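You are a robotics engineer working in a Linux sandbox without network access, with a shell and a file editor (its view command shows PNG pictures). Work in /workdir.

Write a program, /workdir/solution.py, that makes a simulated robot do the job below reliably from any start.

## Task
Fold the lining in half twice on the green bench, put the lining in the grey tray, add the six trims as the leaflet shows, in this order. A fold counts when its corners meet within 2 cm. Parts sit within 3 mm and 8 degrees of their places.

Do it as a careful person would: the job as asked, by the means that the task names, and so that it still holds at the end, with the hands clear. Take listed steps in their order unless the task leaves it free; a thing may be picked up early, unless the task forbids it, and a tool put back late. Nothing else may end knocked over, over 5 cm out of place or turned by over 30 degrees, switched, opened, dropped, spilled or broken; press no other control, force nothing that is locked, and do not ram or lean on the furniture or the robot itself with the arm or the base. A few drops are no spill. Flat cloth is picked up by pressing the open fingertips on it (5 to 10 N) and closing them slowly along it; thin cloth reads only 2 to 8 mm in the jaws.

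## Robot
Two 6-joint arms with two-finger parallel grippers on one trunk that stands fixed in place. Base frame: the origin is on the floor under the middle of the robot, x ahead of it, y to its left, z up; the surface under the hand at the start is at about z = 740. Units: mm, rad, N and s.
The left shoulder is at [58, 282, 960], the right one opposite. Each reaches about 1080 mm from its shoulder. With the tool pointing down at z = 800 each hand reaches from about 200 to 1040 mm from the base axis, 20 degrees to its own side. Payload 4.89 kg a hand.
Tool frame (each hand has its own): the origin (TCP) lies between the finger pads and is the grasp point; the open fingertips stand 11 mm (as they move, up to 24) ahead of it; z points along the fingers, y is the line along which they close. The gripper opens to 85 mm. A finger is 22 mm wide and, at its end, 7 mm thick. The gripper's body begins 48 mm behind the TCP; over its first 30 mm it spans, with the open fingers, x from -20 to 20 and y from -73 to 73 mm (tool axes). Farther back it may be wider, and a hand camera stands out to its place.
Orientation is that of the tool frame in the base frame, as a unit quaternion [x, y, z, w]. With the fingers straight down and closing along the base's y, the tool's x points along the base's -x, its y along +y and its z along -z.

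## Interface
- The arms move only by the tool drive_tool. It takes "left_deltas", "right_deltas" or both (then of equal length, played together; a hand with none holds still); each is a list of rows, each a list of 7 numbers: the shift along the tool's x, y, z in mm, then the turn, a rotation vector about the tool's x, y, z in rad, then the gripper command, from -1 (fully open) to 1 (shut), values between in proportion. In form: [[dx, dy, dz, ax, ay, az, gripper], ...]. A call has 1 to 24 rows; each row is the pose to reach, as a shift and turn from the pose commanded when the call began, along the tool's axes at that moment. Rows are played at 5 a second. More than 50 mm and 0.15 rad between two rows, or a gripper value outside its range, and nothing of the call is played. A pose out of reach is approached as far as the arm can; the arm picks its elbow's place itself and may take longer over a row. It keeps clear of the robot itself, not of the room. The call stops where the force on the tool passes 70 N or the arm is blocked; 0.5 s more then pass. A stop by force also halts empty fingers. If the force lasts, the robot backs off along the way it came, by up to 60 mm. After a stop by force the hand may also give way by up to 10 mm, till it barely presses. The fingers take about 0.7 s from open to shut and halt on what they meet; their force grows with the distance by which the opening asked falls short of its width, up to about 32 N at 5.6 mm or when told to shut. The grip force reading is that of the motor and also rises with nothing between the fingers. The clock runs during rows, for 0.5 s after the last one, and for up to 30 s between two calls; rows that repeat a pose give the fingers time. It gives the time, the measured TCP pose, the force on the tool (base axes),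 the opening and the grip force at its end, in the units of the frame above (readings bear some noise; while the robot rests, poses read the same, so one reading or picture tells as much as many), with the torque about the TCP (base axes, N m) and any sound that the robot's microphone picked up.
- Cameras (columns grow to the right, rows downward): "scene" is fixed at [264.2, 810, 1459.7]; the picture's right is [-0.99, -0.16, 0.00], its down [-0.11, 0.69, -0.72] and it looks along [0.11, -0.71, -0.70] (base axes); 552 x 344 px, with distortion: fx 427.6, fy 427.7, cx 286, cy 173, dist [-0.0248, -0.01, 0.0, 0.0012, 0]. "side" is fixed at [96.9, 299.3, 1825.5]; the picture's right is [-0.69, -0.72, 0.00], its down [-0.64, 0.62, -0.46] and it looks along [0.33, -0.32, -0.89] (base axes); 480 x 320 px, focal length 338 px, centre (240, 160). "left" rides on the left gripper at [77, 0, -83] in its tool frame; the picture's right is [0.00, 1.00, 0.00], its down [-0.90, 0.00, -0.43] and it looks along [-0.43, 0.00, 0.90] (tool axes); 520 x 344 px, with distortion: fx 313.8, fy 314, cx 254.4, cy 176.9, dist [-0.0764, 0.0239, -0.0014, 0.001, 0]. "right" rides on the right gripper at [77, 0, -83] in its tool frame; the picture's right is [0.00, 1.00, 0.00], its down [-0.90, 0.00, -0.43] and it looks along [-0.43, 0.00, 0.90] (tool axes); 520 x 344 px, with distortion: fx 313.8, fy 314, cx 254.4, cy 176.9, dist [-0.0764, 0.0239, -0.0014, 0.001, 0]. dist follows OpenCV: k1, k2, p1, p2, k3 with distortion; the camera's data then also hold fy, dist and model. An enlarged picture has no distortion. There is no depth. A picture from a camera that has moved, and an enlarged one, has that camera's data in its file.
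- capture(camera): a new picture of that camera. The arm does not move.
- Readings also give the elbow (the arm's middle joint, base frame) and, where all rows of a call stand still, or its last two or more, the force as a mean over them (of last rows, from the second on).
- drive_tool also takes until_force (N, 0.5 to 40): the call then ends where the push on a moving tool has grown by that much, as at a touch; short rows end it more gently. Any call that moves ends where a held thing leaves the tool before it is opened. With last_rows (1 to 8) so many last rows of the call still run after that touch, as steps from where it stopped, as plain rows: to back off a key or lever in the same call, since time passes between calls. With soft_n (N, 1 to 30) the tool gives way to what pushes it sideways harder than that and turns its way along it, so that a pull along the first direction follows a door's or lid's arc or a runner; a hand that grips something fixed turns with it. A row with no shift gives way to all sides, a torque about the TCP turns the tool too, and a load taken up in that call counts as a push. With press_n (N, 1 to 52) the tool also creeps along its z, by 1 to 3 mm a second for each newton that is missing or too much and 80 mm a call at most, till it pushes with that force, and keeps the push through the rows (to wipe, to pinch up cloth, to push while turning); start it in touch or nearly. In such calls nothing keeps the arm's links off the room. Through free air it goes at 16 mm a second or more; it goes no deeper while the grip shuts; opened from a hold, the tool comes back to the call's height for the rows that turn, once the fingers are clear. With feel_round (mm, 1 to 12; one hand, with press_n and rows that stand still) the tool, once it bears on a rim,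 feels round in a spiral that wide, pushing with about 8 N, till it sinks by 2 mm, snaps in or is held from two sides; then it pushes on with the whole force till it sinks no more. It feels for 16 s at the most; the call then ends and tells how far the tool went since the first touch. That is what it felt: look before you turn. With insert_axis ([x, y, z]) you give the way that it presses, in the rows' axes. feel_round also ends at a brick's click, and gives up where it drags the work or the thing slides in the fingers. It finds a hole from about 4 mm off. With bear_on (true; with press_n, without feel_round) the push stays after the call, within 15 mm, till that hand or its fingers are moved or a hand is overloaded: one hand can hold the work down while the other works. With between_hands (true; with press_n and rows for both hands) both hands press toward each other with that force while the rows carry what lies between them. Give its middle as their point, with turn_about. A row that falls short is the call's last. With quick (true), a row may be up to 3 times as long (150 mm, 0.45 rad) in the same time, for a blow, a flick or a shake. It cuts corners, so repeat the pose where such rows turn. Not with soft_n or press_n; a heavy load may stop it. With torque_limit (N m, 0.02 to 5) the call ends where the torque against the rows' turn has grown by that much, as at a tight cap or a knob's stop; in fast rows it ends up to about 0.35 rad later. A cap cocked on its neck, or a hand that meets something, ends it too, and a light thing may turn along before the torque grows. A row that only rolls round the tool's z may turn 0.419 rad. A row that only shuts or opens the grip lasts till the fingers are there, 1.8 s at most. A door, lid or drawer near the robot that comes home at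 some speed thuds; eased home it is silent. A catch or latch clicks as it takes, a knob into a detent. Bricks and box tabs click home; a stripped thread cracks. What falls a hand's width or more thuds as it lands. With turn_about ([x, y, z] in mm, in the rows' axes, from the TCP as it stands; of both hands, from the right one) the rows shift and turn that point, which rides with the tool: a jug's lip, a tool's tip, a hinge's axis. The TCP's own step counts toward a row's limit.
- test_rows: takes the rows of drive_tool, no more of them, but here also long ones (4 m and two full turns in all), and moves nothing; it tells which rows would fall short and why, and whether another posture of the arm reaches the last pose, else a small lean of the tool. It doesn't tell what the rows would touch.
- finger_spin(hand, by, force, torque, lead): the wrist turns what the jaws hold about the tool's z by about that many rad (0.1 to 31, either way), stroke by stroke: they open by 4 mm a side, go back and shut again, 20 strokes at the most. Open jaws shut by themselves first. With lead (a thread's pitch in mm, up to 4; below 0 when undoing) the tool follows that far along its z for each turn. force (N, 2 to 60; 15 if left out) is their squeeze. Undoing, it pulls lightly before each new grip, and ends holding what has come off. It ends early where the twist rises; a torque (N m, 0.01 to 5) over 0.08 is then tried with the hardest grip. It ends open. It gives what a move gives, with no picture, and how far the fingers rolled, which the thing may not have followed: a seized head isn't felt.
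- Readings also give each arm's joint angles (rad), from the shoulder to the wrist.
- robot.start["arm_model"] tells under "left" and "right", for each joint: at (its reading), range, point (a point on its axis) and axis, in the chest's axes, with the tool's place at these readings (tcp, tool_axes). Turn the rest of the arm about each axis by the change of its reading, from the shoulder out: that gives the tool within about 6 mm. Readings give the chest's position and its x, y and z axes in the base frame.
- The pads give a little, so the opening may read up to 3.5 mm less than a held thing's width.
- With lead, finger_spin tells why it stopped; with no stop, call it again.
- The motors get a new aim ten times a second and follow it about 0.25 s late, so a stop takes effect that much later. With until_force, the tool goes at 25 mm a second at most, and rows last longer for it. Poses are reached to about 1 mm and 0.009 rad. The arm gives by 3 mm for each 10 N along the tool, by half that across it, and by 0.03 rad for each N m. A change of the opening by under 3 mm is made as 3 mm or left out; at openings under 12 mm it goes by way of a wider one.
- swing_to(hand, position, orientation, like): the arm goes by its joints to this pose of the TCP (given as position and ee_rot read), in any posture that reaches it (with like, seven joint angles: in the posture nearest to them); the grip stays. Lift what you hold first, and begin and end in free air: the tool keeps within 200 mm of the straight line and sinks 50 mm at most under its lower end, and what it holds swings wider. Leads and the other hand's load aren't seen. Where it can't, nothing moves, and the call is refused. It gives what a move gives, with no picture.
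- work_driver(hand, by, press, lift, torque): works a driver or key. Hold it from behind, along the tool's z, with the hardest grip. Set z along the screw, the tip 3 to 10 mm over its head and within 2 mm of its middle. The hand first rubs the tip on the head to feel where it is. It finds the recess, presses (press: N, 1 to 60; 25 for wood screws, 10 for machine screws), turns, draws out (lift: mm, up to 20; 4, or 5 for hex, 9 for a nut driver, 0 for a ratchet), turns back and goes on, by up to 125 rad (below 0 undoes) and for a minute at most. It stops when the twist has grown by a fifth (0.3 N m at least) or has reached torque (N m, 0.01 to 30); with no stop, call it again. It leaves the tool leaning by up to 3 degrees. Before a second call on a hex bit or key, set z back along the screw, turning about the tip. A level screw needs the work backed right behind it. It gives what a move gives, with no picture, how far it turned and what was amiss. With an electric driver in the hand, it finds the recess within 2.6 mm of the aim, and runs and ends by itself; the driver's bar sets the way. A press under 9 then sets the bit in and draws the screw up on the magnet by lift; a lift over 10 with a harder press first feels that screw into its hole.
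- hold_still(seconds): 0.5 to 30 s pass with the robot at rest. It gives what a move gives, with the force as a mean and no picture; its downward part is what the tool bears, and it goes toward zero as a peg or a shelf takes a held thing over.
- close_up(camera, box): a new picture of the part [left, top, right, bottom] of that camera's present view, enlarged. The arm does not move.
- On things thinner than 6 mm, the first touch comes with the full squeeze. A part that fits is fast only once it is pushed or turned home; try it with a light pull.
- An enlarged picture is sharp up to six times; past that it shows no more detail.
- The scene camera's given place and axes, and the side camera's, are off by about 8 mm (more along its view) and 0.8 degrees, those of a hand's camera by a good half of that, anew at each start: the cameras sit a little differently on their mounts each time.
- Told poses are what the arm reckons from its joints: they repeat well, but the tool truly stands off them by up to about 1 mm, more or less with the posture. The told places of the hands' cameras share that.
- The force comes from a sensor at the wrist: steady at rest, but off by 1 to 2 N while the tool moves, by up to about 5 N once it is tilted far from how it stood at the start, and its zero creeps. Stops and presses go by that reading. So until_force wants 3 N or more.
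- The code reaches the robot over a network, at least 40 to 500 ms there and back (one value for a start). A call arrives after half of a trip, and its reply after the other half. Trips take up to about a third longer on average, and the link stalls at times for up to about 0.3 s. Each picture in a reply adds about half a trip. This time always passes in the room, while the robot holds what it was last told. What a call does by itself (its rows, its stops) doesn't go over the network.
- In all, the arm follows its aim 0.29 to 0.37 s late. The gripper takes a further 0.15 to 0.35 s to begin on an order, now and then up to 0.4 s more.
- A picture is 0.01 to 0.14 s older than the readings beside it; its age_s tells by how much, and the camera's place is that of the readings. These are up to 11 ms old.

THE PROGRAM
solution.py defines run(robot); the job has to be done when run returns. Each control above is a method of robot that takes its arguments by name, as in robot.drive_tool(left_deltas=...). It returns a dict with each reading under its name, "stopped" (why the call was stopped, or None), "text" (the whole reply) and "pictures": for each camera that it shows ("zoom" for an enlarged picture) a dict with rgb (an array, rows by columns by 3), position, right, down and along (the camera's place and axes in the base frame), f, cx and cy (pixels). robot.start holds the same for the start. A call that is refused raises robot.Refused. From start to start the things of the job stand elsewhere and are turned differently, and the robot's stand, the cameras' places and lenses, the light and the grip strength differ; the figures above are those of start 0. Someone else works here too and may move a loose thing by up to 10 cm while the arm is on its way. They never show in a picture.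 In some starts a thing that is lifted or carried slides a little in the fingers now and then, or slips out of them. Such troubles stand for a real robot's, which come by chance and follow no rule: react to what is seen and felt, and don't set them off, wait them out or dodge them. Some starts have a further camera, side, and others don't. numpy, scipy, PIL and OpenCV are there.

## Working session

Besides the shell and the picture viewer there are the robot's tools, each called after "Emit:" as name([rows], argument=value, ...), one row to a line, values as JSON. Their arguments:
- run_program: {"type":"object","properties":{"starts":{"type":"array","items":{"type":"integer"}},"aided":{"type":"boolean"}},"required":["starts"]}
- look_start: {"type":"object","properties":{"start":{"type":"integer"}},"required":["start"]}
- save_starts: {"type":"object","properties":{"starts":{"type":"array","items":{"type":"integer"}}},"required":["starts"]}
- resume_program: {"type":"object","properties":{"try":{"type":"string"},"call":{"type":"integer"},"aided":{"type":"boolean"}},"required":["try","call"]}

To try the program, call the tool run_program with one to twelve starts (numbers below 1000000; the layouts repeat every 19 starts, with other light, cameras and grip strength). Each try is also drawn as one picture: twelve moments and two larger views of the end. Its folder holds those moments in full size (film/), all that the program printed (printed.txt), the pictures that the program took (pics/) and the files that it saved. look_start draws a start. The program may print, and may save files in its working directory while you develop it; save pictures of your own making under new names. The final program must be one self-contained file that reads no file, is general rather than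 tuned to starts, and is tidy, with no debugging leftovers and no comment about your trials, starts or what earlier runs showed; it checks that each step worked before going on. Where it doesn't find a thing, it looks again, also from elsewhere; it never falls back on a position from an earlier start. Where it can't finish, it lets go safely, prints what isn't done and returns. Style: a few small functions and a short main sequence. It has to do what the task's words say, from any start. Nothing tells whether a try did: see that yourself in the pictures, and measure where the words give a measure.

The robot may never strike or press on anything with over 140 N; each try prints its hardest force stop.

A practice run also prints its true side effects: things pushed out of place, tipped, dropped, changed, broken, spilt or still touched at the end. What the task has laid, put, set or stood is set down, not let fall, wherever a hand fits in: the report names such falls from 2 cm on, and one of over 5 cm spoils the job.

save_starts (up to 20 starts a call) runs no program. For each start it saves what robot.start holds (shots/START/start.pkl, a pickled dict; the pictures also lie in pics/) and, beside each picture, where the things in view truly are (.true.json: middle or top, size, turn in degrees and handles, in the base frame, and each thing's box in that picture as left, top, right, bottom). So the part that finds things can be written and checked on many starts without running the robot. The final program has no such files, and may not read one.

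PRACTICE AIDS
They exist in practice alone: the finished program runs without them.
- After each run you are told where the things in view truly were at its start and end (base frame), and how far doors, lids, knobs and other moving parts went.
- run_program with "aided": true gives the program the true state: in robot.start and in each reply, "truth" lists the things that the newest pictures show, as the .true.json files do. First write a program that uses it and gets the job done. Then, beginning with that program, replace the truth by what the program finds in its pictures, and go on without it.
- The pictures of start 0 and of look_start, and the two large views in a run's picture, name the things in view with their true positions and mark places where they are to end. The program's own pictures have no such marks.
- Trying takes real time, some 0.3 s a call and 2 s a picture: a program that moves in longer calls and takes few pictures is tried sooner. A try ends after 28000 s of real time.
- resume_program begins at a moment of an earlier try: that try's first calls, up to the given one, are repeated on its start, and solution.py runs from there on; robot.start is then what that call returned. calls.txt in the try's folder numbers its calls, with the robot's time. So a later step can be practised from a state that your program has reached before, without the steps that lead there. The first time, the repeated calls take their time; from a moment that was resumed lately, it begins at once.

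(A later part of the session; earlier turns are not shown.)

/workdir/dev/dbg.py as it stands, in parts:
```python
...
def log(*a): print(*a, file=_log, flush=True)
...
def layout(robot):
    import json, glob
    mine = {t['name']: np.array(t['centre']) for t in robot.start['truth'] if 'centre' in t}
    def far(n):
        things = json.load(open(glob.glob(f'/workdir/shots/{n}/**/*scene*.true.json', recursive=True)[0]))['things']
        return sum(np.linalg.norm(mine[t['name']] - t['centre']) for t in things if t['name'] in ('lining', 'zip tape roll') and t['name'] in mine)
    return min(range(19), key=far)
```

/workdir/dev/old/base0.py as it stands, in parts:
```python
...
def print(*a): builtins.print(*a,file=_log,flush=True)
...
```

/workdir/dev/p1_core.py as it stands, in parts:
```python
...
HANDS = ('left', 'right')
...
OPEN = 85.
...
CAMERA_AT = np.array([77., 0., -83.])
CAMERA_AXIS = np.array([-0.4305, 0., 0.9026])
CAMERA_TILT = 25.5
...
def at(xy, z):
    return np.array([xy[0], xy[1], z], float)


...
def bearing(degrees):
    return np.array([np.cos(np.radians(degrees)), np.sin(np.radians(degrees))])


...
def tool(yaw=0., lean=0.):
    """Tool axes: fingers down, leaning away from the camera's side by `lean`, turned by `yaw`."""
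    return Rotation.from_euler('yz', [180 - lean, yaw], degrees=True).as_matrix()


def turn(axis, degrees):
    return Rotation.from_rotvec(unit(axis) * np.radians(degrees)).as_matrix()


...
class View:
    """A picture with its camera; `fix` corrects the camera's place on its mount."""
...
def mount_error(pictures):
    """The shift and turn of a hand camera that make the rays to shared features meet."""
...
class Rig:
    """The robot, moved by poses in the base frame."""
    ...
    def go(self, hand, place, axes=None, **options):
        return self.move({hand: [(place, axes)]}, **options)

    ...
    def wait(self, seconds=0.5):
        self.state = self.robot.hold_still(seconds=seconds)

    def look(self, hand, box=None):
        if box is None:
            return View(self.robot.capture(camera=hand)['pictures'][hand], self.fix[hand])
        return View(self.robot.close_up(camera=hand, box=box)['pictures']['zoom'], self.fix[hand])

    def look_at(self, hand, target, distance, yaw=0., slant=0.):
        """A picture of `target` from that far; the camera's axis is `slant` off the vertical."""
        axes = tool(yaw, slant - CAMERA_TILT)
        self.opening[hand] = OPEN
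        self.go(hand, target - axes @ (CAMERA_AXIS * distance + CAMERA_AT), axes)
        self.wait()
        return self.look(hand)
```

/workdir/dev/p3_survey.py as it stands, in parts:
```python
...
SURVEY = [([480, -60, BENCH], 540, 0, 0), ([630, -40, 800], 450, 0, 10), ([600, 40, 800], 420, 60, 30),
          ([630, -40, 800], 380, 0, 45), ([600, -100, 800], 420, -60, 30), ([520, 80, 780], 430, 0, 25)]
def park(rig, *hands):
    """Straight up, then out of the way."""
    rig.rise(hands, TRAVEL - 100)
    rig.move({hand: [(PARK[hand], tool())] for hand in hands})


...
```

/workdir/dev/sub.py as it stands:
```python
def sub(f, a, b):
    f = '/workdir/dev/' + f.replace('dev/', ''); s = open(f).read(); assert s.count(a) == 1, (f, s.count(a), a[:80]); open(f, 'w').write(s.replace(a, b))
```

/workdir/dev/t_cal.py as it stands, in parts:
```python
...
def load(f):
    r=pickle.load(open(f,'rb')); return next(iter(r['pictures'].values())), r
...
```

```bash
cd /workdir; cat dev/p5_fold.py dev/e44.py dev/dbg.py dev/mk dev/check.py dev/sub.py
```

```text
# ---------------------------------------------------------------- folding the lining

V = dict(depth=25., tip=-4, away=(-75, 0, 50), glide=[(215, 148, 0), (135, 118, 3), (40, 32, 10), (0, 8, 10)], speed=20, tuck=999, lift=(53, -58, 132), swing=32, tilt=60, azimuth=-100, ll=6, over=10, slack=9, a1=30, h3=12, regrip=44, sweep=((20, 10), (55, 7)))


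def first_fold(rig, bench, lining, ahead):
    """Lifts the lining by the ends of its middle line and drapes it towards the robot; tells where the crease ends."""
    sides = {hand: lining.edge(lining.middle, SIGN[hand] * leftward(ahead)) for hand in HANDS}
    half = np.linalg.norm(sides['left'] - sides['right']) / 2
    pinch(rig, {hand: (side - SIGN[hand] * leftward(ahead) * INSET - 2 * ahead, tool(heading(ahead) - 90 * SIGN[hand]))
                for hand, side in sides.items()}, 42.)
    crease = np.array([max(370, bench.site[0] - 115), bench.site[1]])

    def poses(hand, *way):
        return [off_body(hand, at(crease + [x, SIGN[hand] * (half - INSET)], BENCH + height),
                         turn(Y, -trail * (hand == 'right')) @ tool(-90 * SIGN[hand])) for x, height, trail in way]

    rig.move({hand: [(rig.place(hand) + 155 * Z, None), *poses(hand, V['glide'][0])] for hand in HANDS}, step=15)
    rig.wait(1.5)
    holding(rig, HANDS)
    note('hang')
    rig.move({hand: poses(hand, *V['glide'][1:]) for hand in HANDS}, step=V['speed'])
    end = rig.tips('left')[:2]
    rig.grip(HANDS, 8, 14, 24, 24, 24)
    rig.move({hand: [(rig.place(hand) - rig.axes(hand)[:, 2] * 45, None)] for hand in HANDS}, step=8)
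    return end


def is_strip(lining):
    return abs(lining.size[0] - SIDE / 2) < 20 and abs(lining.size[1] - SIDE - 5) < 20 and lining.fill > 0.85


def raise_end(rig, end):
    """The right hand takes the standing crease at its left end and lifts it; tells where the two corners stand out."""
    rig.opening['right'] = V['regrip']
    rig.move({'right': [by_tips(at(end, BENCH + height), tool(90)) for height in (150, 30)]})
    rig.go('right', *by_tips(at(end, BENCH + 5), tool(90)), step=8)
    rig.grip(['right'], *np.linspace(V['regrip'], 0, 8)[1:], 0, 0, 0)
    holding(rig, ['right'])
    lift = [by_tips(at(end, BENCH) + np.multiply(V['lift'], [k * k, k * k, k]),
                    turn(Y, -20 * k) @ turn(X, V['swing'] * k) @ tool(90)) for k in (1 / 3, 2 / 3, 1)]
    for attempt in range(3):
        rig.move({'right': lift[1::-1] + lift[1:] if attempt else lift}, step=10)
        holding(rig, ['right'])
        corner, parted = sight_corners(rig)
        if parted < 18:
            break
    return corner


def sight_corners(rig):
    """Where the raised corners are, seen from two sides, and how far they have parted."""
    top = rig.tips('right') - INSET * rig.axes('right')[:, 0]
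    guess = top + 135 * rig.axes('right')[:, 2]
    rig.opening['left'] = 60
    rig.go('left', guess + [0, 150, 190], tool(45, -25))
    places, rays, parted = [], [], 0
    for aside in (-15, 115):
        rig.go('left', guess + [aside, 75, 125], tool(90, -42))
        rig.wait()
        view = rig.look('left')
        tips = hanging_tips(view, guess)
        places, rays = places + [view.place], rays + [unit(tips.mean(0))]
        parted = max(parted, np.linalg.norm(np.ptp(tips, axis=0)) * np.linalg.norm(guess - view.place))
    corner, miss = meeting(places, rays)
    note('corner', corner, round(miss), round(parted), top)
    if miss > 12 or abs(np.linalg.norm(corner - top) - 140) > 25:
        raise Failed('the corners of the lining were not found')
    return corner, parted


def take_corners(rig, corner):
    """The left hand takes both layers beside the raised corners; tells how far from the corners it holds them."""
    top = rig.tips('right') - INSET * rig.axes('right')[:, 0]
    pointing = at(bearing(V['azimuth']) * np.sin(np.radians(V['tilt'])), -np.cos(np.radians(V['tilt'])))

    def grasp(back):
        down = unit(corner - top)
        up = -unit(down - pointing * (down @ pointing))
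        return by_tips(corner - 30 * down + pointing * (20 - back), np.c_[up, np.cross(pointing, up), pointing])

    rig.go('left', *grasp(45), step=30)
    rig.go('left', *grasp(0), step=8)
    rig.grip(['left'], *np.linspace(60, 0, 10)[1:], 0, 0, 0)
    holding(rig, HANDS)
    note('held', rig)
    return np.abs((corner - rig.tips('left')) @ rig.axes('left'))[[0, 2]]


def second_fold(rig, bench, strip, inset):
    """Draws the strip towards the tray by its held end, and lays this end on the other."""
    width = np.linalg.norm(rig.tips('left') - rig.tips('right')) - 3

    def tips(xy, height, over, trail, ahead=X[:2], slack=0):
        """Both hands' fingertips and axes; `over` is how far the end has been turned over, in degrees."""
        square = turn(Z, heading(ahead))
        return {'left': (at(xy, BENCH + height), square @ turn(Y, V['ll']) @ turn(X, trail) @ tool()),
                'right': (at(xy - ahead * (width - slack), BENCH + height + 2),
                          square @ turn(Y, np.interp(over, [135, 170], [-22, -15])) @ tool(90 - over))}

    def carry(*stages):
        rig.move({hand: [by_tips(*stage[hand]) for stage in stages] for hand in HANDS}, step=12)
        holding(rig, HANDS)

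    x = strip.edge(strip.middle, strip.ahead)[0] - inset[0]
    tail = np.array([x + inset[0], np.clip(-200, *bench.site[1] + [-40, 25])])
    start = {hand: (rig.tips(hand), rig.axes(hand)) for hand in HANDS}
    level = tips(np.array([x, start['right'][0][1] + 20]), 115, 55, -30)
    stages = []
    for k in np.linspace(0.2, 1, 5):
        mixed = {hand: start[hand][0] * (1 - k) + level[hand][0] * k for hand in HANDS}
        mixed['left'] = mixed['right'] + unit(mixed['left'] - mixed['right']) * width
        stages.append({hand: (mixed[hand], blend(start[hand][1], level[hand][1], k)) for hand in HANDS})
    carry(*stages, tips(np.array([x, tail[1] + 170]), 150, 70, -15), tips(np.array([x, tail[1] + 150]), 185, 85, -2))
    rig.wait(1)
    seen = Lining(rig.look('left'))
    corner = min(seen.corners(), key=lambda c: np.linalg.norm(c.place - tail)) if seen.area else None
    if corner is None or np.linalg.norm(corner.place - tail) > 45:
        raise Failed('the other end of the lining was not seen')
    ahead = max((unit(corner.place - seen.outline[(corner.index + k) % len(seen.outline)]) for k in (-90, 90)), key=lambda v: v[0])
    back = leftward(ahead)
    goal = corner.place - ahead * inset[0] + back * (inset[1] + V['over'])
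    note('tail', corner.place, heading(ahead), width, inset)
    trail = next(t for t in range(V['a1'], -1, -3) if t < 3 or np.linalg.norm(
        wrist('left', *by_tips(*tips(goal, 12, 180, t, ahead)['left']))[0][:2] - SHOULDER['left']) < REACH)
    carry(tips(goal + back * 130, 140, 100, 5, ahead), tips(goal + back * 65, 100, 135, trail / 2, ahead, V['slack'] / 2),
          tips(goal + back * 12, 42, 170, trail, ahead, V['slack']), tips(goal, V['h3'], 180, trail, ahead, V['slack']))
    note('down', rig)
    rig.grip(['right'], 8, 14, 20, 20, 20)
    out = -unit(rig.axes('right')[:, 2] + 0.2 * at(ahead, 0))
    rig.shift(['right'], 45 * out, step=6)
    rig.shift(['right'], 60 * Z)
    rig.go('right', *off_body('right', rig.tips('right') + V['away'], rig.axes('right')))
    rig.shift(['right'], 120 * Z)
    rig.grip(['left'], 8, 14, 20, 20, 20)
    rig.move({'left': [by_tips(*tips(goal - back * way, height, 180, 0, ahead)['left']) for way, height in V['sweep']]}, step=5)
    rig.shift(['left'], 40 * Z, step=10)
    rig.move({'left': [(rig.place('left') + [20, 30, 80], None), (rig.place('left') + [40, 300, 200], tool())]})
    return corner.place + (back - ahead) * SIDE / 4


def is_packet(lining):
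    return np.abs(lining.size - SIDE / 2 - 5).max() < 16 and lining.fill > 0.88


def put_in_tray(rig, packet, home, back):
    """Gathers the packet's spine between the fingers and draws it over the tray's wall, to lie at `home`."""
    spine = packet.edge(packet.middle, packet.across)
    depth, opening = V['depth'], V['depth'] + 10.
    axes = tool(heading(packet.ahead))
    pinch(rig, {'left': (spine + packet.across * (opening / 2 - depth), turn(at(packet.ahead, 0), V['tip']) @ axes)}, opening, -1)
    held = rig.tips('left')[:2]
    end, square = home + back * (packet.size[1] / 2 - depth + 8), tool(heading(back) - 90)
    rig.move({'left': [by_tips(at(held + packet.across * far, BENCH + height), axes) for far, height in ((5, 25), (25, 50))] +
              [by_tips(at(end - back * short, BENCH + height), square) for short, height in ((150, 50), (40, 42), (0, 16))]}, step=12)
    holding(rig, ['left'])
    rig.grip(['left'], 8, 14, 20, 26, 26, 26)
    rig.shift(['left'], 80 * Z, step=15)


def smooth_top(rig, packet, floor):
    """Strokes the top layer away from the spine until its edge comes level with the layers below."""
    back, ahead = packet.across, packet.ahead
    mark = packet.edge(packet.edge(packet.middle - 30 * back, ahead) - 25 * ahead, -back)
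    touch_down(rig, 'left', at(mark + 45 * back, floor + 2), tool(heading(back)), 5)
    steps = np.arange(-16, 16, 0.5)
    strip = np.array([[at(mark - back * step + ahead * aside, floor + 2) for aside in range(-8, 9)] for step in steps])
    edges = []
    while len(edges) < 6:
        view = rig.look('left')
        uv = view.pixels(strip).astype(np.float32)
        yellow = warmth(cv2.remap(view.rgb, uv[..., 0], uv[..., 1], cv2.INTER_LINEAR).mean(1))
        edges.append(steps[np.sum(yellow > (yellow[:6].mean() + yellow[-4:].mean()) / 2) - 1])
        note('edge', edges[-1])
        if edges[-1] > edges[0] + 2:
            break
        rig.shift(['left'], at(-5 * back - ahead, 0), step=3, press_n=5)
    rig.shift(['left'], 60 * Z, step=15)
trace('find_lining', 'first_fold', 'raise_end', 'take_corners', 'second_fold', 'put_in_tray', 'survey', 'put_down', 'opening_pull', 'towing_pull', 'way_to_fold', 'open_tuck', 'unfold', 'smooth_top', state=('pinch', 'slide'))
def run(robot):
    n = layout(robot); force = {1: 'strip', 5: 'packet', 6: 'strip', 14: 'tray'}.get(n); V.update(tuck=25 if n in (4, 17, 11, 16) else 999); log('VARIANT', force, V['tuck'])
    rig = Rig(robot); bench = survey(rig); keep(rig, bench); log('site', bench.site, 'spot', bench.spot, 'wall', bench.wall)
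    tray = [t for t in truth('grey tray', robot.start) if 'top' in t] or [t for t in truth('grey tray') if 'top' in t]
    for attempt in range(2):
      try:
        if attempt: put_down(rig); unfold(rig, bench)
        lining, ahead = spread_out(rig, bench); tlog('RESULT flat')
        end = first_fold(rig, bench, lining, ahead)
        strip = find_lining(rig, end + [60, -140]); tlog('RESULT strip ' + str(is_strip(strip)))
        if not is_strip(strip) or (force == 'strip' and not attempt): continue
        middle = second_fold(rig, bench, strip, take_corners(rig, raise_end(rig, end)))
        packet = find_lining(rig, middle); park(rig, 'right'); rel('RESULT packet ' + _short(packet).split('[\'')[0])
        if not is_packet(packet) or (force == 'packet' and not attempt): continue
        home = np.array(tray[0]['top'][:2])
        put_in_tray(rig, packet, home, Y[:2])
        packet = Lining(rig.look_at('left', at(home + [50, 0], BENCH), 350), 750); rel('RESULT tray ' + _short(packet).split('[\'')[0])
        smooth_top(rig, packet, 746)
        packet = Lining(rig.look_at('left', at(home + [50, 0], BENCH), 350), 750); rel('RESULT smooth ' + _short(packet).split('[\'')[0])
        return
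      except Failed as e:
        log('RESULT FAILED', e, st(rig)); rig.look('left'); rig.look('right')
      except Exception as e:
        import traceback; log('RESULT CRASH', traceback.format_exc()[-300:]); return


import pickle, time, functools, os
np.set_printoptions(precision=1, suppress=True, linewidth=200)
_log = open('log.txt', 'a'); _t0 = time.time(); _n = [0]; _calls = [0]; _rig = [None]
def log(*a): print(*a, file=_log, flush=True)
def truth(name, state=None):
    return [t for t in (state or _last[0]).get('truth') or [] if t['name'] == name]
_last = [{}]
def st(rig, hands=HANDS):
    return ' '.join(f"{h[0]}{rig.place(h)} F{rig.force(h)} g{rig.gap(h)}/{rig.state[h + '_grip_force']}" for h in hands)
class _Robot:
    def __init__(s, r): s._r = r; s.start = _last[0] = r.start; s.Refused = r.Refused
    def __getattr__(s, k):
        def f(**kw):
            _calls[0] += 1
            r = getattr(s._r, k)(**kw)
            if r.get('truth'): _last[0] = r
            if k in ('capture', 'close_up'):
                _n[0] += 1
                cam = kw['camera']
                pickle.dump({'r': r, 'fix': _rig[0].fix.get(cam) if _rig[0] else None, 'hand': cam}, open(f's{_n[0]:03d}_{cam[0]}.pkl', 'wb'))
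                cv2.imwrite(f's{_n[0]:03d}_{cam[0]}.png', next(iter(r['pictures'].values()))['rgb'][:, :, ::-1])
            elif k != 'test_rows':
                extra = [l for l in r['text'].split('\n') if not any(w in l for w in ('_position', '_ee_rot', '_force', '_torque', '_gap', 'joint', 'elbow', 'chest', 'clock', 'mean force', 'stops so far', 'hardest press'))]
                extra = [l[:260] for l in extra + [l for l in r['text'].split('\n') if 'short' in l or 'reach' in l or 'other arm' in l] if 'stopped in' not in l]
                if r.get('stopped') or extra: log(f"    !call {_calls[0]} {k} {[(a, b) for a, b in kw.items() if 'deltas' not in a]} stopped={str(r.get('stopped'))[:75]} {extra}")
            return r
        return f
_init = Rig.__init__
def _rinit(s, robot):
    _init(s, _Robot(robot)); _rig[0] = s
Rig.__init__ = _rinit
def _short(a):
    if isinstance(a, (Rig, Bench)): return ''
    if isinstance(a, Corner): return f'C{a.place} d{a.doubt:.1f}'
    if isinstance(a, Lining):
        t = truth('lining')
        return f"L area {a.area / 9.6e4:.2f} c{a.centre} size{a.size} fill {a.fill:.3f} rot {heading(a.ahead):.0f} {[_short(c) for c in a.corners()[:4]]}" + (f" TRUE {[[int(x) for x in c] for c in t[0]['own_corners']]} open {t[0]['lies_open']}" if t else '')
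    if isinstance(a, dict): return str({k: _short(v) for k, v in a.items()})
    if isinstance(a, (tuple, list)): return '(' + ' '.join(_short(v) for v in a) + ')'
    if isinstance(a, np.ndarray) and a.size > 6: return ''
    if isinstance(a, float): return f'{a:.1f}'
    if hasattr(a, '__dict__'): return type(a).__name__ + str({k: _short(v) for k, v in a.__dict__.items() if isinstance(v, (float, int, str, np.ndarray)) and np.size(v) < 7})
    return str(a)
def trace(*names, state=()):
    for name in names + tuple(state):
        def wrap(f, name=name):
            def g(*a, **k):
                c = _calls[0]
                try: r = f(*a, **k)
                except Failed as e: log(f'{name} FAILED {e}'); raise
                rig = _rig[0]
                log(f"[{c}-{_calls[0]} s{_n[0]} t{rig.state['clock']:.0f} r{time.time() - _t0:.0f}] {name} {' '.join(_short(x) for x in a)} {_short(k) if k else ''} -> {_short(r) if r is not None else ''}", st(rig) if name in state else '')
                return r
            return g
        if name in globals(): globals()[name] = wrap(globals()[name])
def keep(rig, bench, **more):
    pickle.dump(dict(fix=rig.fix, bench=bench.__dict__, **more), open('keep.pkl', 'wb'))
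def restore(rig, run):
    import glob
    k = pickle.load(open(glob.glob(f'/workdir/runs/{run}/keep.pkl')[0], 'rb'))
    rig.fix = k['fix']; b = Bench.__new__(Bench); b.__dict__.update(k['bench'])
    for h in HANDS: rig.opening[h] = 0. if rig.state[h + '_grip_force'] > 8 else rig.gap(h)
    return b
def variant(table, name):
    import fcntl
    with open(f'/workdir/tmp/count_{name}', 'a+') as f:
        fcntl.flock(f, fcntl.LOCK_EX); f.seek(0); n = len(f.read()); f.write('x')
    v = table[n % len(table)]; log('VARIANT', n, v); return v
def tcorners():
    return np.array(truth('lining')[0]['own_corners'])
def tlog(tag):
    t = truth('lining')[0]; c = tcorners()
    log(tag, [[int(x) for x in p] for p in c], 'sides', [int(np.linalg.norm(c[i] - c[i - 1])) for i in range(4)], 'open', t['lies_open'], 'top', t['top_z'], {k: v for k, v in t.items() if k not in ('name', 'centre', 'corners', 'top_z', 'own_corners', 'lies_open', 'box')})

def spread():
    c = tcorners(); return int(max(np.linalg.norm(a - b) for a in c for b in c))
def rel(tag):
    c = tcorners(); log('REL', tag, [[int(x) for x in p] for p in c - c.mean(0)], 'at', c.mean(0).astype(int), 'spread', spread(), 'top', truth('lining')[0]['top_z'])
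def note(tag, *a):
    rig = _rig[0]
    if tag in ('free', 'pressed'): log('  NOTE', tag, st(rig))
    elif tag == 'spine':
        rig.look('left'); rel('spine ' + st(rig, ['left']))
    elif tag == 'edge': rel(f'edge {a[0]} ' + st(rig, ['left']))
    elif tag == 'hang':
        rig.look('left'); log('  NOTE hang', [[int(x) for x in c - rig.tips('left') * [1, 0, 1]] for c in tcorners()])
    elif tag in ('held', 'down'):
        rig.look('left'); c = tcorners(); k = np.argsort(np.linalg.norm(c - rig.tips('left'), axis=1))
        log('  NOTE', tag, [(c[i] - rig.tips('left')) @ rig.axes('left') for i in k[:2]], st(rig))
    else: log('  NOTE', tag, *a, 'TRUE', [[int(x) for x in p] for p in tcorners()] if truth('lining') else '')
def layout(robot):
    import json, glob
    mine = {t['name']: np.array(t['centre']) for t in robot.start['truth'] if 'centre' in t}
    def far(n):
        things = json.load(open(glob.glob(f'/workdir/shots/{n}/**/*scene*.true.json', recursive=True)[0]))['things']
        return sum(np.linalg.norm(mine[t['name']] - t['centre']) for t in things if t['name'] in ('lining', 'zip tape roll') and t['name'] in mine)
    return min(range(19), key=far)
#!/bin/bash
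cd /workdir; f=""; for n in "$@"; do f="$f dev/$n.py"; rm -f tmp/count_$n; done; cat dev/p[0-9]_*.py dev/dbg.py $f > solution.py; python3 -m py_compile solution.py; date
python3 /workdir/dev/check.py
import dis, builtins, types, sys, os, ast
os.chdir('/workdir/tmp'); src = open('/workdir/solution.py').read(); code = compile(src, 'solution.py', 'exec'); g = {'__name__': 'x'}; exec(code, g)
def walk(c):
    for i in dis.get_instructions(c):
        if i.opname == 'LOAD_GLOBAL' and i.argval not in g and not hasattr(builtins, i.argval): print('UNDEFINED', i.argval, 'in', c.co_name)
    for k in c.co_consts:
        if isinstance(k, types.CodeType): walk(k)
walk(code)
names = [n.name for n in ast.parse(src).body if isinstance(n, (ast.FunctionDef, ast.ClassDef))]
print('checked', len(src.split('\n')), 'lines', 'DUPLICATES', {n for n in names if names.count(n) > 1})
def sub(f, a, b):
    f = '/workdir/dev/' + f.replace('dev/', ''); s = open(f).read(); assert s.count(a) == 1, (f, s.count(a), a[:80]); open(f, 'w').write(s.replace(a, b))
```

```bash
cd /workdir; cat dev/e45.py; cat tmp/load.py tmp/seq.py tmp/all.py tmp/res; ls runs | tail -20
```

```text
def run(robot):
    rig = Rig(robot); restore(rig, '055_start384'); rig.opening['right'] = 0
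    log(st(rig, ['right']))
    p0, ax = rig.place('right'), rig.axes('right')
    way = at(unit(np.array([636.2, -571.6]) - p0[:2]), 0)
    for rep in range(3):
        for k in range(3):
            try: rig.go('right', rig.place('right') * [1, 1, 0] + p0 * Z + way * 70 * (-1) ** rep, ax, step=14)
            except Failed as e: log(rig.state['text'])
            log(rep, st(rig, ['right']), rig.state['right_ft_torque'])
    for rep in range(4):
        try: rig.go('right', rig.place('right') + way * 200 * (-1) ** (rep + 1), ax, step=14, press_n=7)
        except Failed as e: log(rig.state['text']); break
        log('press', st(rig, ['right']), [l for l in rig.state['text'].split('\n') if 'press' in l])
import glob,pickle,re,os,sys,json
for _f in sorted(glob.glob('/workdir/dev/p[0-9]_*.py')): exec(compile(open(_f).read(),_f,'exec'))
np.set_printoptions(precision=1, suppress=True, linewidth=200)
def views_of(d):
    d=glob.glob('/workdir/runs/'+d)[0]; fx=pickle.load(open(d+'/keep.pkl','rb'))['fix'] if os.path.exists(d+'/keep.pkl') else None; out=[]
    for f in sorted(glob.glob(d+'/s[0-9]*.pkl')):
        k=pickle.load(open(f,'rb')); v=View(next(iter(k['r']['pictures'].values())),fx[k['hand']] if fx else k['fix']); v.truth=k['r'].get('truth'); v.hand=k['hand']; v.r=k['r']; out.append(v)
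    return out
import sys,glob,pickle,cv2,numpy as np,re
exec(open('/workdir/dev/p1_core.py').read()); exec(open('/workdir/dev/p2_clothsee.py').read())
# usage: seq.py run starts ncols : plan crops of each find_lining result
run=sys.argv[1]; n=int(sys.argv[3]); S=int(sys.argv[4]) if len(sys.argv)>4 else 220; rows=[]
for s in sys.argv[2].split(','):
    d=glob.glob(f'/workdir/runs/{run}_start{s}')[0]; ims=[]
    for l in open(d+'/log.txt'):
        m=re.match(r'\[\d+-\d+ s(\d+).*find_lining.*c\[ *([-\d.]+) +([-\d.]+) *\] size',l)
        if m and len(ims)<n:
            k=pickle.load(open(glob.glob(f'{d}/s{int(m[1]):03d}_?.pkl')[0],'rb')); v=View(next(iter(k['r']['pictures'].values())),k['fix'])
            c=np.array([float(m[2]),float(m[3])]); im=v.plan(c-220,[440,440],742,440/S)[::-1,::-1,::-1].copy()[:S,:S]
            cv2.putText(im,f'{s} s{m[1]}',(2,12),0,.4,(255,255,255)); ims.append(im)
    rows.append(np.hstack(ims+[np.zeros((S,S,3),np.uint8)]*(n-len(ims))))
cv2.imwrite('/workdir/tmp/a.png',np.vstack(rows))
import cv2,glob,numpy as np,sys
# all.py 'glob' ncols [idx,...] : the pictures of one run
d=sorted(glob.glob('/workdir/runs/'+sys.argv[1]))[-1]; n=int(sys.argv[2]); f=sorted(glob.glob(d+'/s[0-9]*.png'))
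if len(sys.argv)>3: f=[f[int(i)] for i in sys.argv[3].split(',') if int(i)<len(f)]
W=min(1400//n,520);H=W*344//520; ims=[]
for x in f:
    im=cv2.resize(cv2.imread(x),(W,H),interpolation=cv2.INTER_AREA); cv2.putText(im,x.split('/')[-1][:-4],(3,12),0,.4,(0,255,255)); ims.append(im)
while len(ims)%n: ims.append(np.zeros((H,W,3),np.uint8))
cv2.imwrite('/workdir/tmp/a.png',np.vstack([np.hstack(ims[i:i+n]) for i in range(0,len(ims),n)]))
#!/bin/bash
for d in /workdir/runs/$1_*; do echo == ${d##*start} $(grep VARIANT $d/log.txt | cut -c9-) acts: $(grep -E "\] (opening_pull|towing_pull|unfold|open_tuck.*True)|FAILED" $d/log.txt | sed -E 's/.*\] open_tuck.*/u/; s/.*\] unfold.*/U/; s/.*\] opening_pull.*/p/; s/.*\] towing_pull.*/T/; s/.*\] square_up.*/Q/; s/.*lay_out.*True.*/F/; s/.*lay_out.*False.*/C/; s/.*FAILED.*/x/' | tr -d '\n'); grep RESULT $d/log.txt | grep -v "RESULT spread" | sed -E 's/ +/ /g; s/L area [0-9.]+ c\[[^]]*\]//; s/(strip \w+|flat) .*sides/\1/; s/(REL )?RESULT//' | cut -c1-170; done
055_start388
055_start389
055_start390
055_start392
055_start393
055_start395
055_start397
056_start384
057_start381
057_start384
057_start385
057_start386
057_start387
057_start391
057_start392
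057_start394
057_start395
057_start396
057_start397
057_start398
```

```bash
cd /workdir; ls runs/007_start1; cat dev/t_tray0.py; python3 - <<'E'
import json,glob
t=json.load(open(glob.glob('shots/0/**/*scene*.true.json',recursive=True)[0]))
for x in t['things']: print(x)
print({k:v for k,v in t.items() if k!='things'})
E
python3 tmp/all.py '057_start381' 4 0,1,2,3,4,5,6,7,8,9,10,11
```

```text
calls.txt
film
film.png
fixL.pkl
log.txt
pics
printed.txt
s01_Rtop.pkl
s01_Rtop.png
s02_Rtop2.pkl
s02_Rtop2.png
s03_Rc0.pkl
s03_Rc0.png
s04_Rc1.pkl
s04_Rc1.png
s05_Rc2.pkl
s05_Rc2.png
s06_Rc3.pkl
s06_Rc3.png
s07_Rtop3.pkl
s07_Rtop3.png
s08_Lc0.pkl
s08_Lc0.png
s09_Lc1.pkl
s09_Lc1.png
s10_Lc2.pkl
s10_Lc2.png
s11_Lc3.pkl
s11_Lc3.png
s12_Ltop.pkl
s12_Ltop.png
s13_Ltray.pkl
s13_Ltray.png
s14_Lpeg0.pkl
s14_Lpeg0.png
s15_Lpeg1.pkl
s15_Lpeg1.png
s16_Lboard.pkl
s16_Lboard.png
s17_Lb0.pkl
s17_Lb0.png
s18_Lb1.pkl
s18_Lb1.png
s19_Lb2.pkl
s19_Lb2.png
solution.py
from t_cal import *
ims=[]
for d,(x,y) in [('runs/007_start1',(470,120)),('runs/007_start6',(420,70))]:
    fix=pickle.load(open(d+'/fixL.pkl','rb')); row=[]
    for n in ['Lpeg0','Lpeg1']:
        v=View(load(glob.glob(f'{d}/s*_{n}.pkl')[0])[0],fix)
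        im=v.plan(x+30,x+200,y-130,y+130,746,1/3.)[:,:,::-1].copy()
        for k in range(40,200,20): cv2.line(im,(0,(k-30)*3),(8,(k-30)*3),(0,255,255),1); cv2.putText(im,str(k),(10,(k-30)*3+4),0,.35,(0,255,255))
        for k in range(-120,130,20): cv2.line(im,((k+130)*3,0),((k+130)*3,8),(0,255,255),1); cv2.putText(im,str(k),((k+130)*3-10,20),0,.35,(0,255,255))
        row.append(im)
    ims.append(np.hstack(row))
cv2.imwrite('tmp/a.png',np.vstack(ims))
{'name': 'lining', 'centre': [407.0, -355.0, 753.0], 'corners': [[323.0, -423.0, 741.0], [522.0, -417.0, 741.0], [513.0, -279.0, 741.0], [361.0, -203.0, 741.0]], 'top_z': 790.0, 'own_corners': [[380.0, -401.0, 741.0], [317.0, -346.0, 741.0], [361.0, -203.0, 741.0], [522.0, -417.0, 741.0]], 'lies_open': 0.38, 'box': [262, 53, 333, 107]}
{'name': 'green bench', 'top': [620.0, 125.0, 740.0], 'size': [1690.0, 800.0], 'yaw': 90.0}
{'name': 'grey tray', 'top': [360.0, 170.0, 746.0], 'size': [236.0, 196.0], 'yaw': -90.0}
{'name': 'small webbing roll', 'centre': [540.0, 433.0, 761.0], 'size': [56.0, 56.0, 25.0], 'yaw': -9.0, 'tilt': 0, 'foot_top_z': [749.0, 774.0], 'box': [157, 271, 190, 305]}
{'name': 'small thread cone', 'centre': [466.0, 446.0, 788.0], 'size': [47.0, 47.0, 78.0], 'yaw': -84.0, 'tilt': 0, 'foot_top_z': [749.0, 827.0], 'box': [196, 274, 224, 314]}
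{'name': 'zip tape roll', 'centre': [418.0, 368.0, 764.0], 'size': [50.0, 50.0, 30.0], 'yaw': -84.0, 'tilt': 0, 'foot_top_z': [749.0, 779.0], 'box': [232, 251, 260, 282]}
{'name': 'wound bobbin', 'centre': [406.0, 421.0, 755.0], 'size': [26.0, 24.0, 12.0], 'yaw': 35.0, 'tilt': 0, 'foot_top_z': [749.0, 760.0], 'box': [239, 286, 254, 302]}
{'name': 'wound bobbin', 'centre': [357.0, 361.0, 755.0], 'size': [26.0, 24.0, 12.0], 'yaw': -50.0, 'tilt': 0, 'foot_top_z': [749.0, 760.0], 'box': [272, 262, 284, 278]}
{'name': 'strap buckle', 'centre': [247.0, 392.0, 755.0], 'size': [64.0, 33.0, 12.0], 'yaw': 75.0, 'tilt': 0, 'foot_top_z': [749.0, 761.0], 'box': [320, 274, 348, 312]}
{'name': 'tray leaflet', 'centre': [690.0, -10.0, 873.0], 'size': [420.0, 193.0, 265.0], 'yaw': -90.0, 'tilt': 0, 'foot_top_z': [740.0, 1005.0], 'box': [90, 42, 234, 199]}
{'name': 'grey tray', 'centre': [420.0, 170.0, 774.0], 'size': [250.0, 330.0, 68.0], 'yaw': -90.0, 'tilt': 0, 'foot_top_z': [740.0, 808.0], 'box': [176, 149, 343, 253]}
{'name': 'trims board', 'centre': [400.0, 401.0, 747.0], 'size': [140.0, 320.0, 15.0], 'yaw': -84.0, 'tilt': 0, 'foot_top_z': [740.0, 755.0], 'box': [159, 252, 338, 329]}
{'name': 'roll of pouch cloth', 'centre': [854.0, -400.0, 782.0], 'size': [96.0, 608.0, 84.0], 'yaw': -180.0, 'tilt': 0, 'foot_top_z': [740.0, 824.0]}
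{'time_s': 0.0}
```

View /workdir/tmp/a.png

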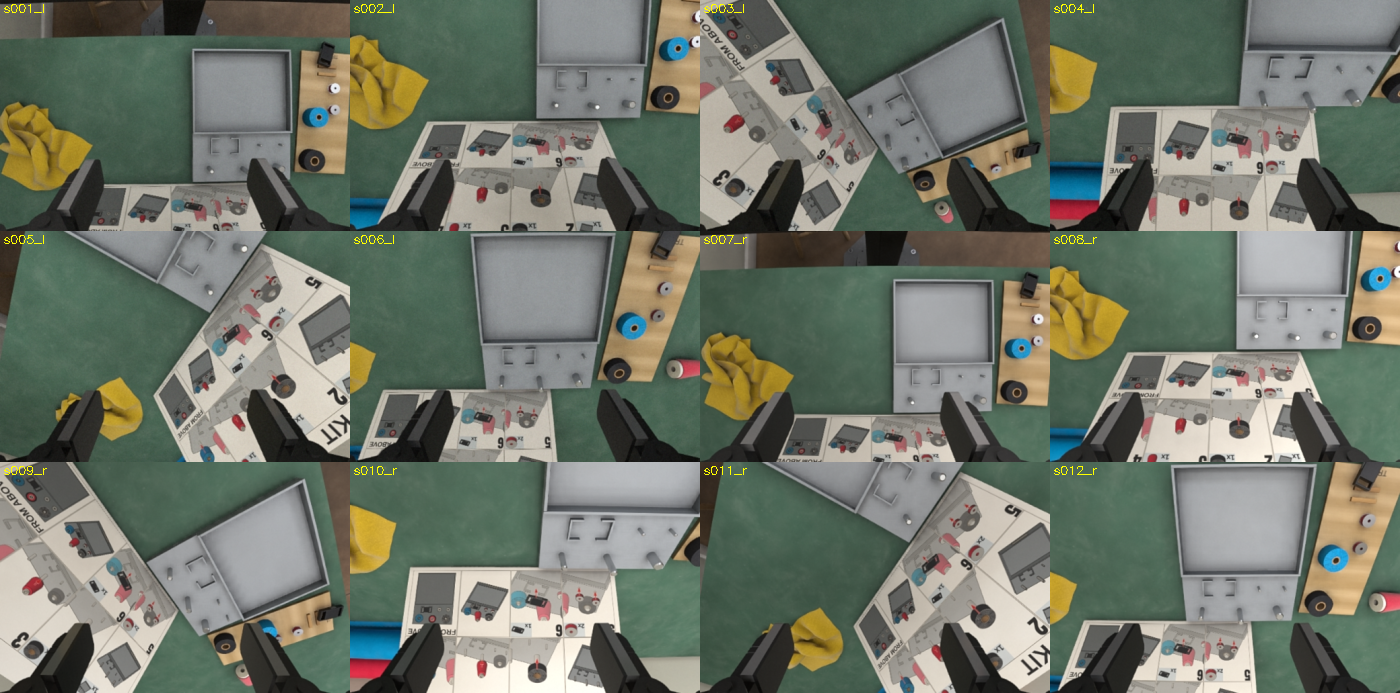

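View /workdir/start0/pics/000_scene.png

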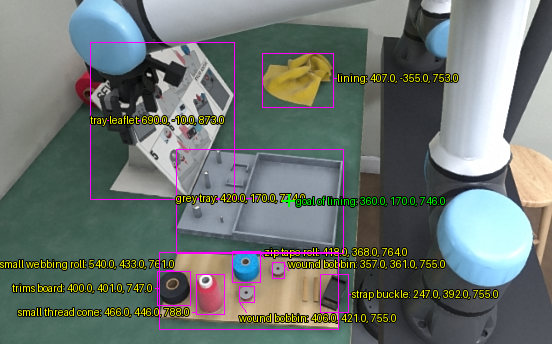

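```bash
cd /workdir; python3 - <<'E'
import json,glob
for n in range(19):
    T={}
    for f in glob.glob(f'shots/{n}/**/*.true.json',recursive=True):
        for x in json.load(open(f))['things']:
            if 'centre' in x: T[(x['name'],tuple(x['centre']))]=x
    s=f'{n:2d} '
    for nm,ab in (('grey tray','T'),('trims board','B'),('small webbing roll','W'),('small thread cone','C'),('zip tape roll','Z'),('wound bobbin','b'),('strap buckle','K')):
        for (k,c),x in T.items():
            if k==nm: s+=f"{ab}({c[0]:.0f},{c[1]:.0f},{c[2]:.0f}"+(f" y{x['yaw']:.0f}" if ab in 'BK' or x['tilt'] else '')+(f" t{x['tilt']}" if x['tilt'] else '')+') '
    print(s)
E
python3 - <<'E'
import cv2,numpy as np,glob
ims=[cv2.imread(f) for f in ['/workdir/runs/007_start1/s14_Lpeg0.png','/workdir/runs/007_start1/s15_Lpeg1.png','/workdir/runs/007_start1/s16_Lboard.png','/workdir/runs/007_start1/s17_Lb0.png','/workdir/runs/007_start1/s18_Lb1.png','/workdir/runs/007_start1/s19_Lb2.png']]
cv2.imwrite('/workdir/tmp/a.png',np.vstack([np.hstack(ims[:3]),np.hstack(ims[3:])]))
E
```

```text
 0 T(420,170,774) B(400,401,747 y-84) W(540,433,761) C(466,446,788) Z(418,368,764) b(406,421,755) b(357,361,755) K(247,392,755 y75) 
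 1 T(470,120,774) B(464,344,747 y-94) W(586,300,761) C(585,474,759 y177 t95) Z(476,308,764) b(457,366,755) b(401,367,755) K(313,346,757 y-23 t9) 
 2 T(420,170,774) B(415,390,747 y-90) W(582,346,760 y-114 t17) C(529,421,788) Z(418,372,764) b(312,428,755) b(407,433,755) K(295,350,759 y19 t8) 
 3 T(520,70,774) B(531,292,747 y-88) W(608,373,760 y-4 t16) C(434,339,788) Z(547,258,764) b(497,314,755) b(479,265,755) K(360,263,753 y-165 t11) 
 4 T(420,170,774) B(396,383,747 y-91) W(543,357,761) C(482,448,788) Z(435,351,764) b(394,424,755) b(351,334,755) K(274,421,759 y-33 t8) 
 5 T(420,170,774) B(418,389,747 y-87) W(545,360,761) C(517,528,759 y-20 t95) Z(421,362,764) b(363,426,755) b(336,363,755) K(274,382,758 y118 t9) 
 6 T(420,70,774) B(415,290,747 y-90) W(564,312,761) C(442,431,759 y-173 t95) Z(418,240,764) b(317,251,755) b(321,328,755) K(245,306,752 y-90 t22) 
 7 T(420,70,774) B(401,291,747 y-87) W(563,351,761 y-111 t19) C(469,332,788) Z(418,257,764) b(400,317,755) b(350,264,755) K(271,353,755 y64) 
 8 T(470,120,774) B(465,340,747 y-90) W(634,401,759 y-174 t15) C(489,402,788) Z(480,305,764) b(418,344,755) b(373,383,755) K(565,313,755 y3) 
 9 T(420,220,774) B(415,440,747 y-90) W(570,451,761) C(461,476,788) Z(417,391,764) b(399,465,755) b(362,415,755) K(279,424,759 y163 t9) 
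10 T(470,120,774) B(457,337,747 y-90) W(603,414,760 y78 t17) C(338,397,788) Z(472,302,764) b(466,378,755) b(405,376,755) K(303,286,755 y1) 
11 T(420,170,774) B(400,402,747 y-91) W(564,363,761 y-71 t18) C(534,444,788) Z(414,367,764) b(392,429,755) b(346,378,755) K(249,362,755 y133) 
12 T(470,120,774) B(465,340,747 y-90) W(490,392,761) C(588,473,759 y-164 t95) Z(501,302,764) b(412,380,755) b(409,332,755) K(327,366,759 y7 t9) 
13 T(420,170,774) B(414,404,747 y-94) W(539,377,761) C(550,485,784 y137 t16) Z(397,363,764) b(425,426,755) b(328,362,755) K(265,361,755 y-177) 
14 T(420,170,774) B(415,390,747 y-90) W(523,372,761) C(513,456,788) Z(428,389,764) b(362,430,755) b(359,326,755) K(305,436,758 y-111 t8) 
15 T(470,120,774) B(465,340,747 y-90) W(611,299,761) C(539,429,784 y-84 t16) Z(480,305,764) b(370,293,755) b(411,358,755) K(332,344,760 y-177 t9) 
16 T(470,120,774) B(470,338,747 y-92) W(593,299,761) C(627,428,783 y105 t14) Z(484,303,764) b(418,380,755) b(431,329,755) K(324,328,757 y-50 t9) 
17 T(420,170,774) B(417,389,747 y-89) W(543,357,761) C(447,481,784 y-148 t16) Z(425,341,764) b(363,428,755) b(364,363,755) K(275,368,758 y126 t9) 
18 T(470,120,774) B(465,340,747 y-90) W(580,369,761) C(481,385,788) Z(480,293,764) b(412,380,755) b(382,281,755) K(348,382,758 y25 t13) 
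```

View /workdir/tmp/a.png

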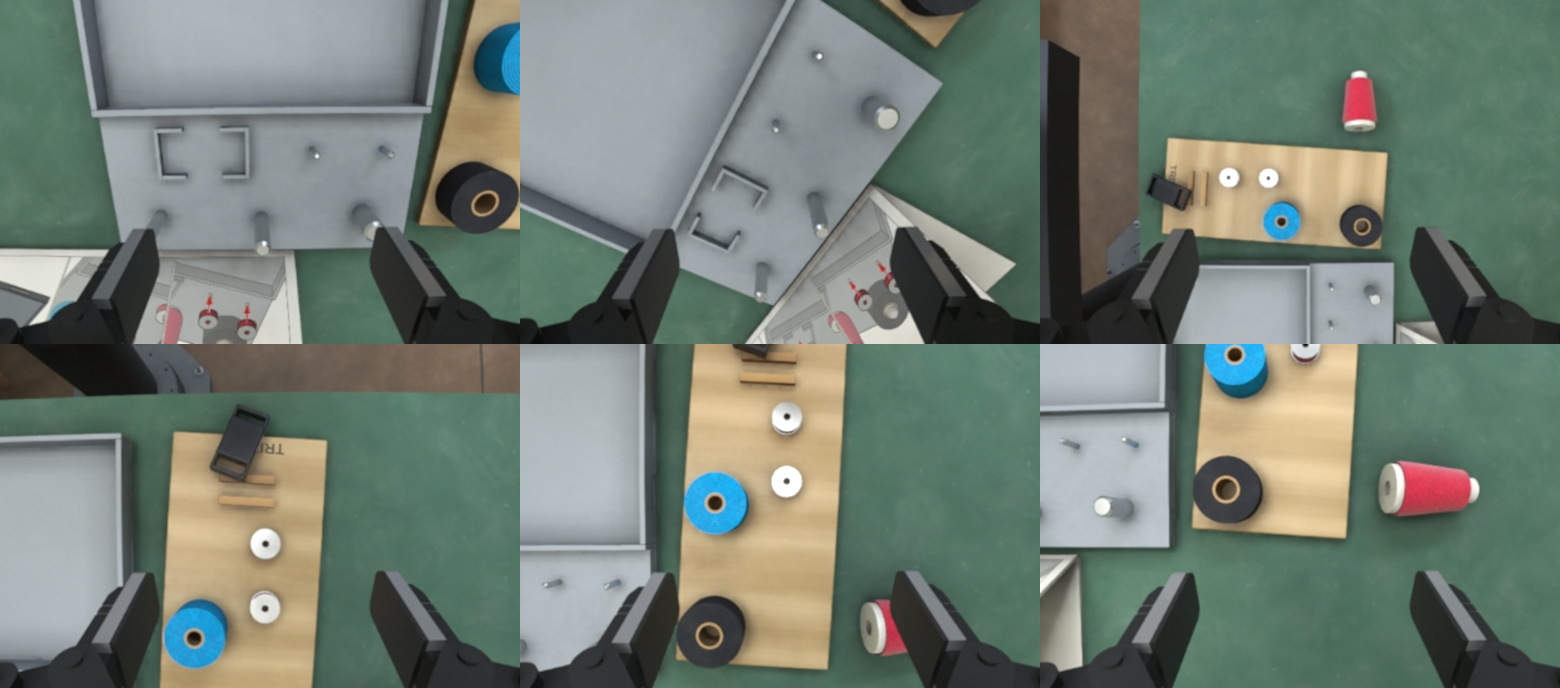

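```bash
cd /workdir; cat > tmp/ed.py <<'E'
from sub import sub
sub('p1_core.py', '''    def look_at(self, hand, target, distance, yaw=0., slant=0.):
        """A picture of `target` from that far; the camera's axis is `slant` off the vertical."""
        axes = tool(yaw, slant - CAMERA_TILT)
        self.opening[hand] = OPEN
        self.go(hand, target - axes @ (CAMERA_AXIS * distance + CAMERA_AT), axes)
        self.wait()
        return self.look(hand)
''', '''    def look_at(self, hand, target, distance, yaw=0., slant=0., roll=0., box=None):
        """A picture of `target` from that far; the camera's axis is off the vertical by `slant`, and sideways by `roll`."""
        axes = turn(at(bearing(yaw), 0), roll) @ tool(yaw, slant - CAMERA_TILT)
        self.opening[hand] = OPEN
        self.go(hand, target - axes @ (CAMERA_AXIS * distance + CAMERA_AT), axes)
        self.wait()
        return self.look(hand, box)
''')
E
PYTHONPATH=dev python3 tmp/ed.py
cat >> dev/dbg.py <<'E'
def survey_left(rig):
    park(rig, *HANDS)
    pictures = [rig.look_at('left', np.array(target, float), *how).picture for target, *how in SURVEY]
    rig.fix['left'] = mount_error(pictures); pickle.dump(dict(fix=rig.fix), open('keep.pkl', 'wb'))
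    return [View(p, rig.fix['left']) for p in pictures]
E
cat > dev/e50.py <<'E'
def run(robot):
    rig = Rig(robot); survey_left(rig); n = layout(robot)
    things = robot.start['truth']
    tray = np.array([t for t in things if t['name'] == 'grey tray' and 'centre' in t][0]['centre'][:2])
    def attempt(tag, f):
        try: f(); log(tag, 's', _n[0])
        except Failed as e: log(tag, 'FAILED', e)
    if n in (1, 6):
        attempt('leaflet', lambda: rig.look_at('left', at(tray + [250, -180], 873), 400, 0, 50))
        for box in ([60, 20, 270, 160], [250, 20, 460, 160], [60, 140, 270, 280], [250, 140, 460, 280]): rig.look('left', box)
    attempt('tray', lambda: rig.look_at('left', at(tray + [40, 0], 750), 450))
    for slant, roll in ((0, 0), (20, 25), (20, -25)):
        attempt('plate', lambda: rig.look_at('left', at(tray + [100, 0], 770), 300, 0, slant, roll, [105, 75, 405, 275]))
    attempt('over', lambda: rig.look_at('left', at([540, 400], 750), 450))
    attempt('over', lambda: rig.look_at('left', at([360, 400], 750), 450))
    for t in sorted((t for t in things if t['name'] in ('small webbing roll', 'small thread cone', 'zip tape roll', 'wound bobbin', 'strap buckle')), key=lambda t: t['centre'][0]):
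        for roll in (25, -25):
            attempt(t['name'], lambda: rig.look_at('left', np.array(t['centre']), 270, 0, 0, roll, [155, 110, 355, 242]))
E
dev/mk e50
```

```text
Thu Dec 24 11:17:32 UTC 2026
checked 989 lines DUPLICATES set()
```

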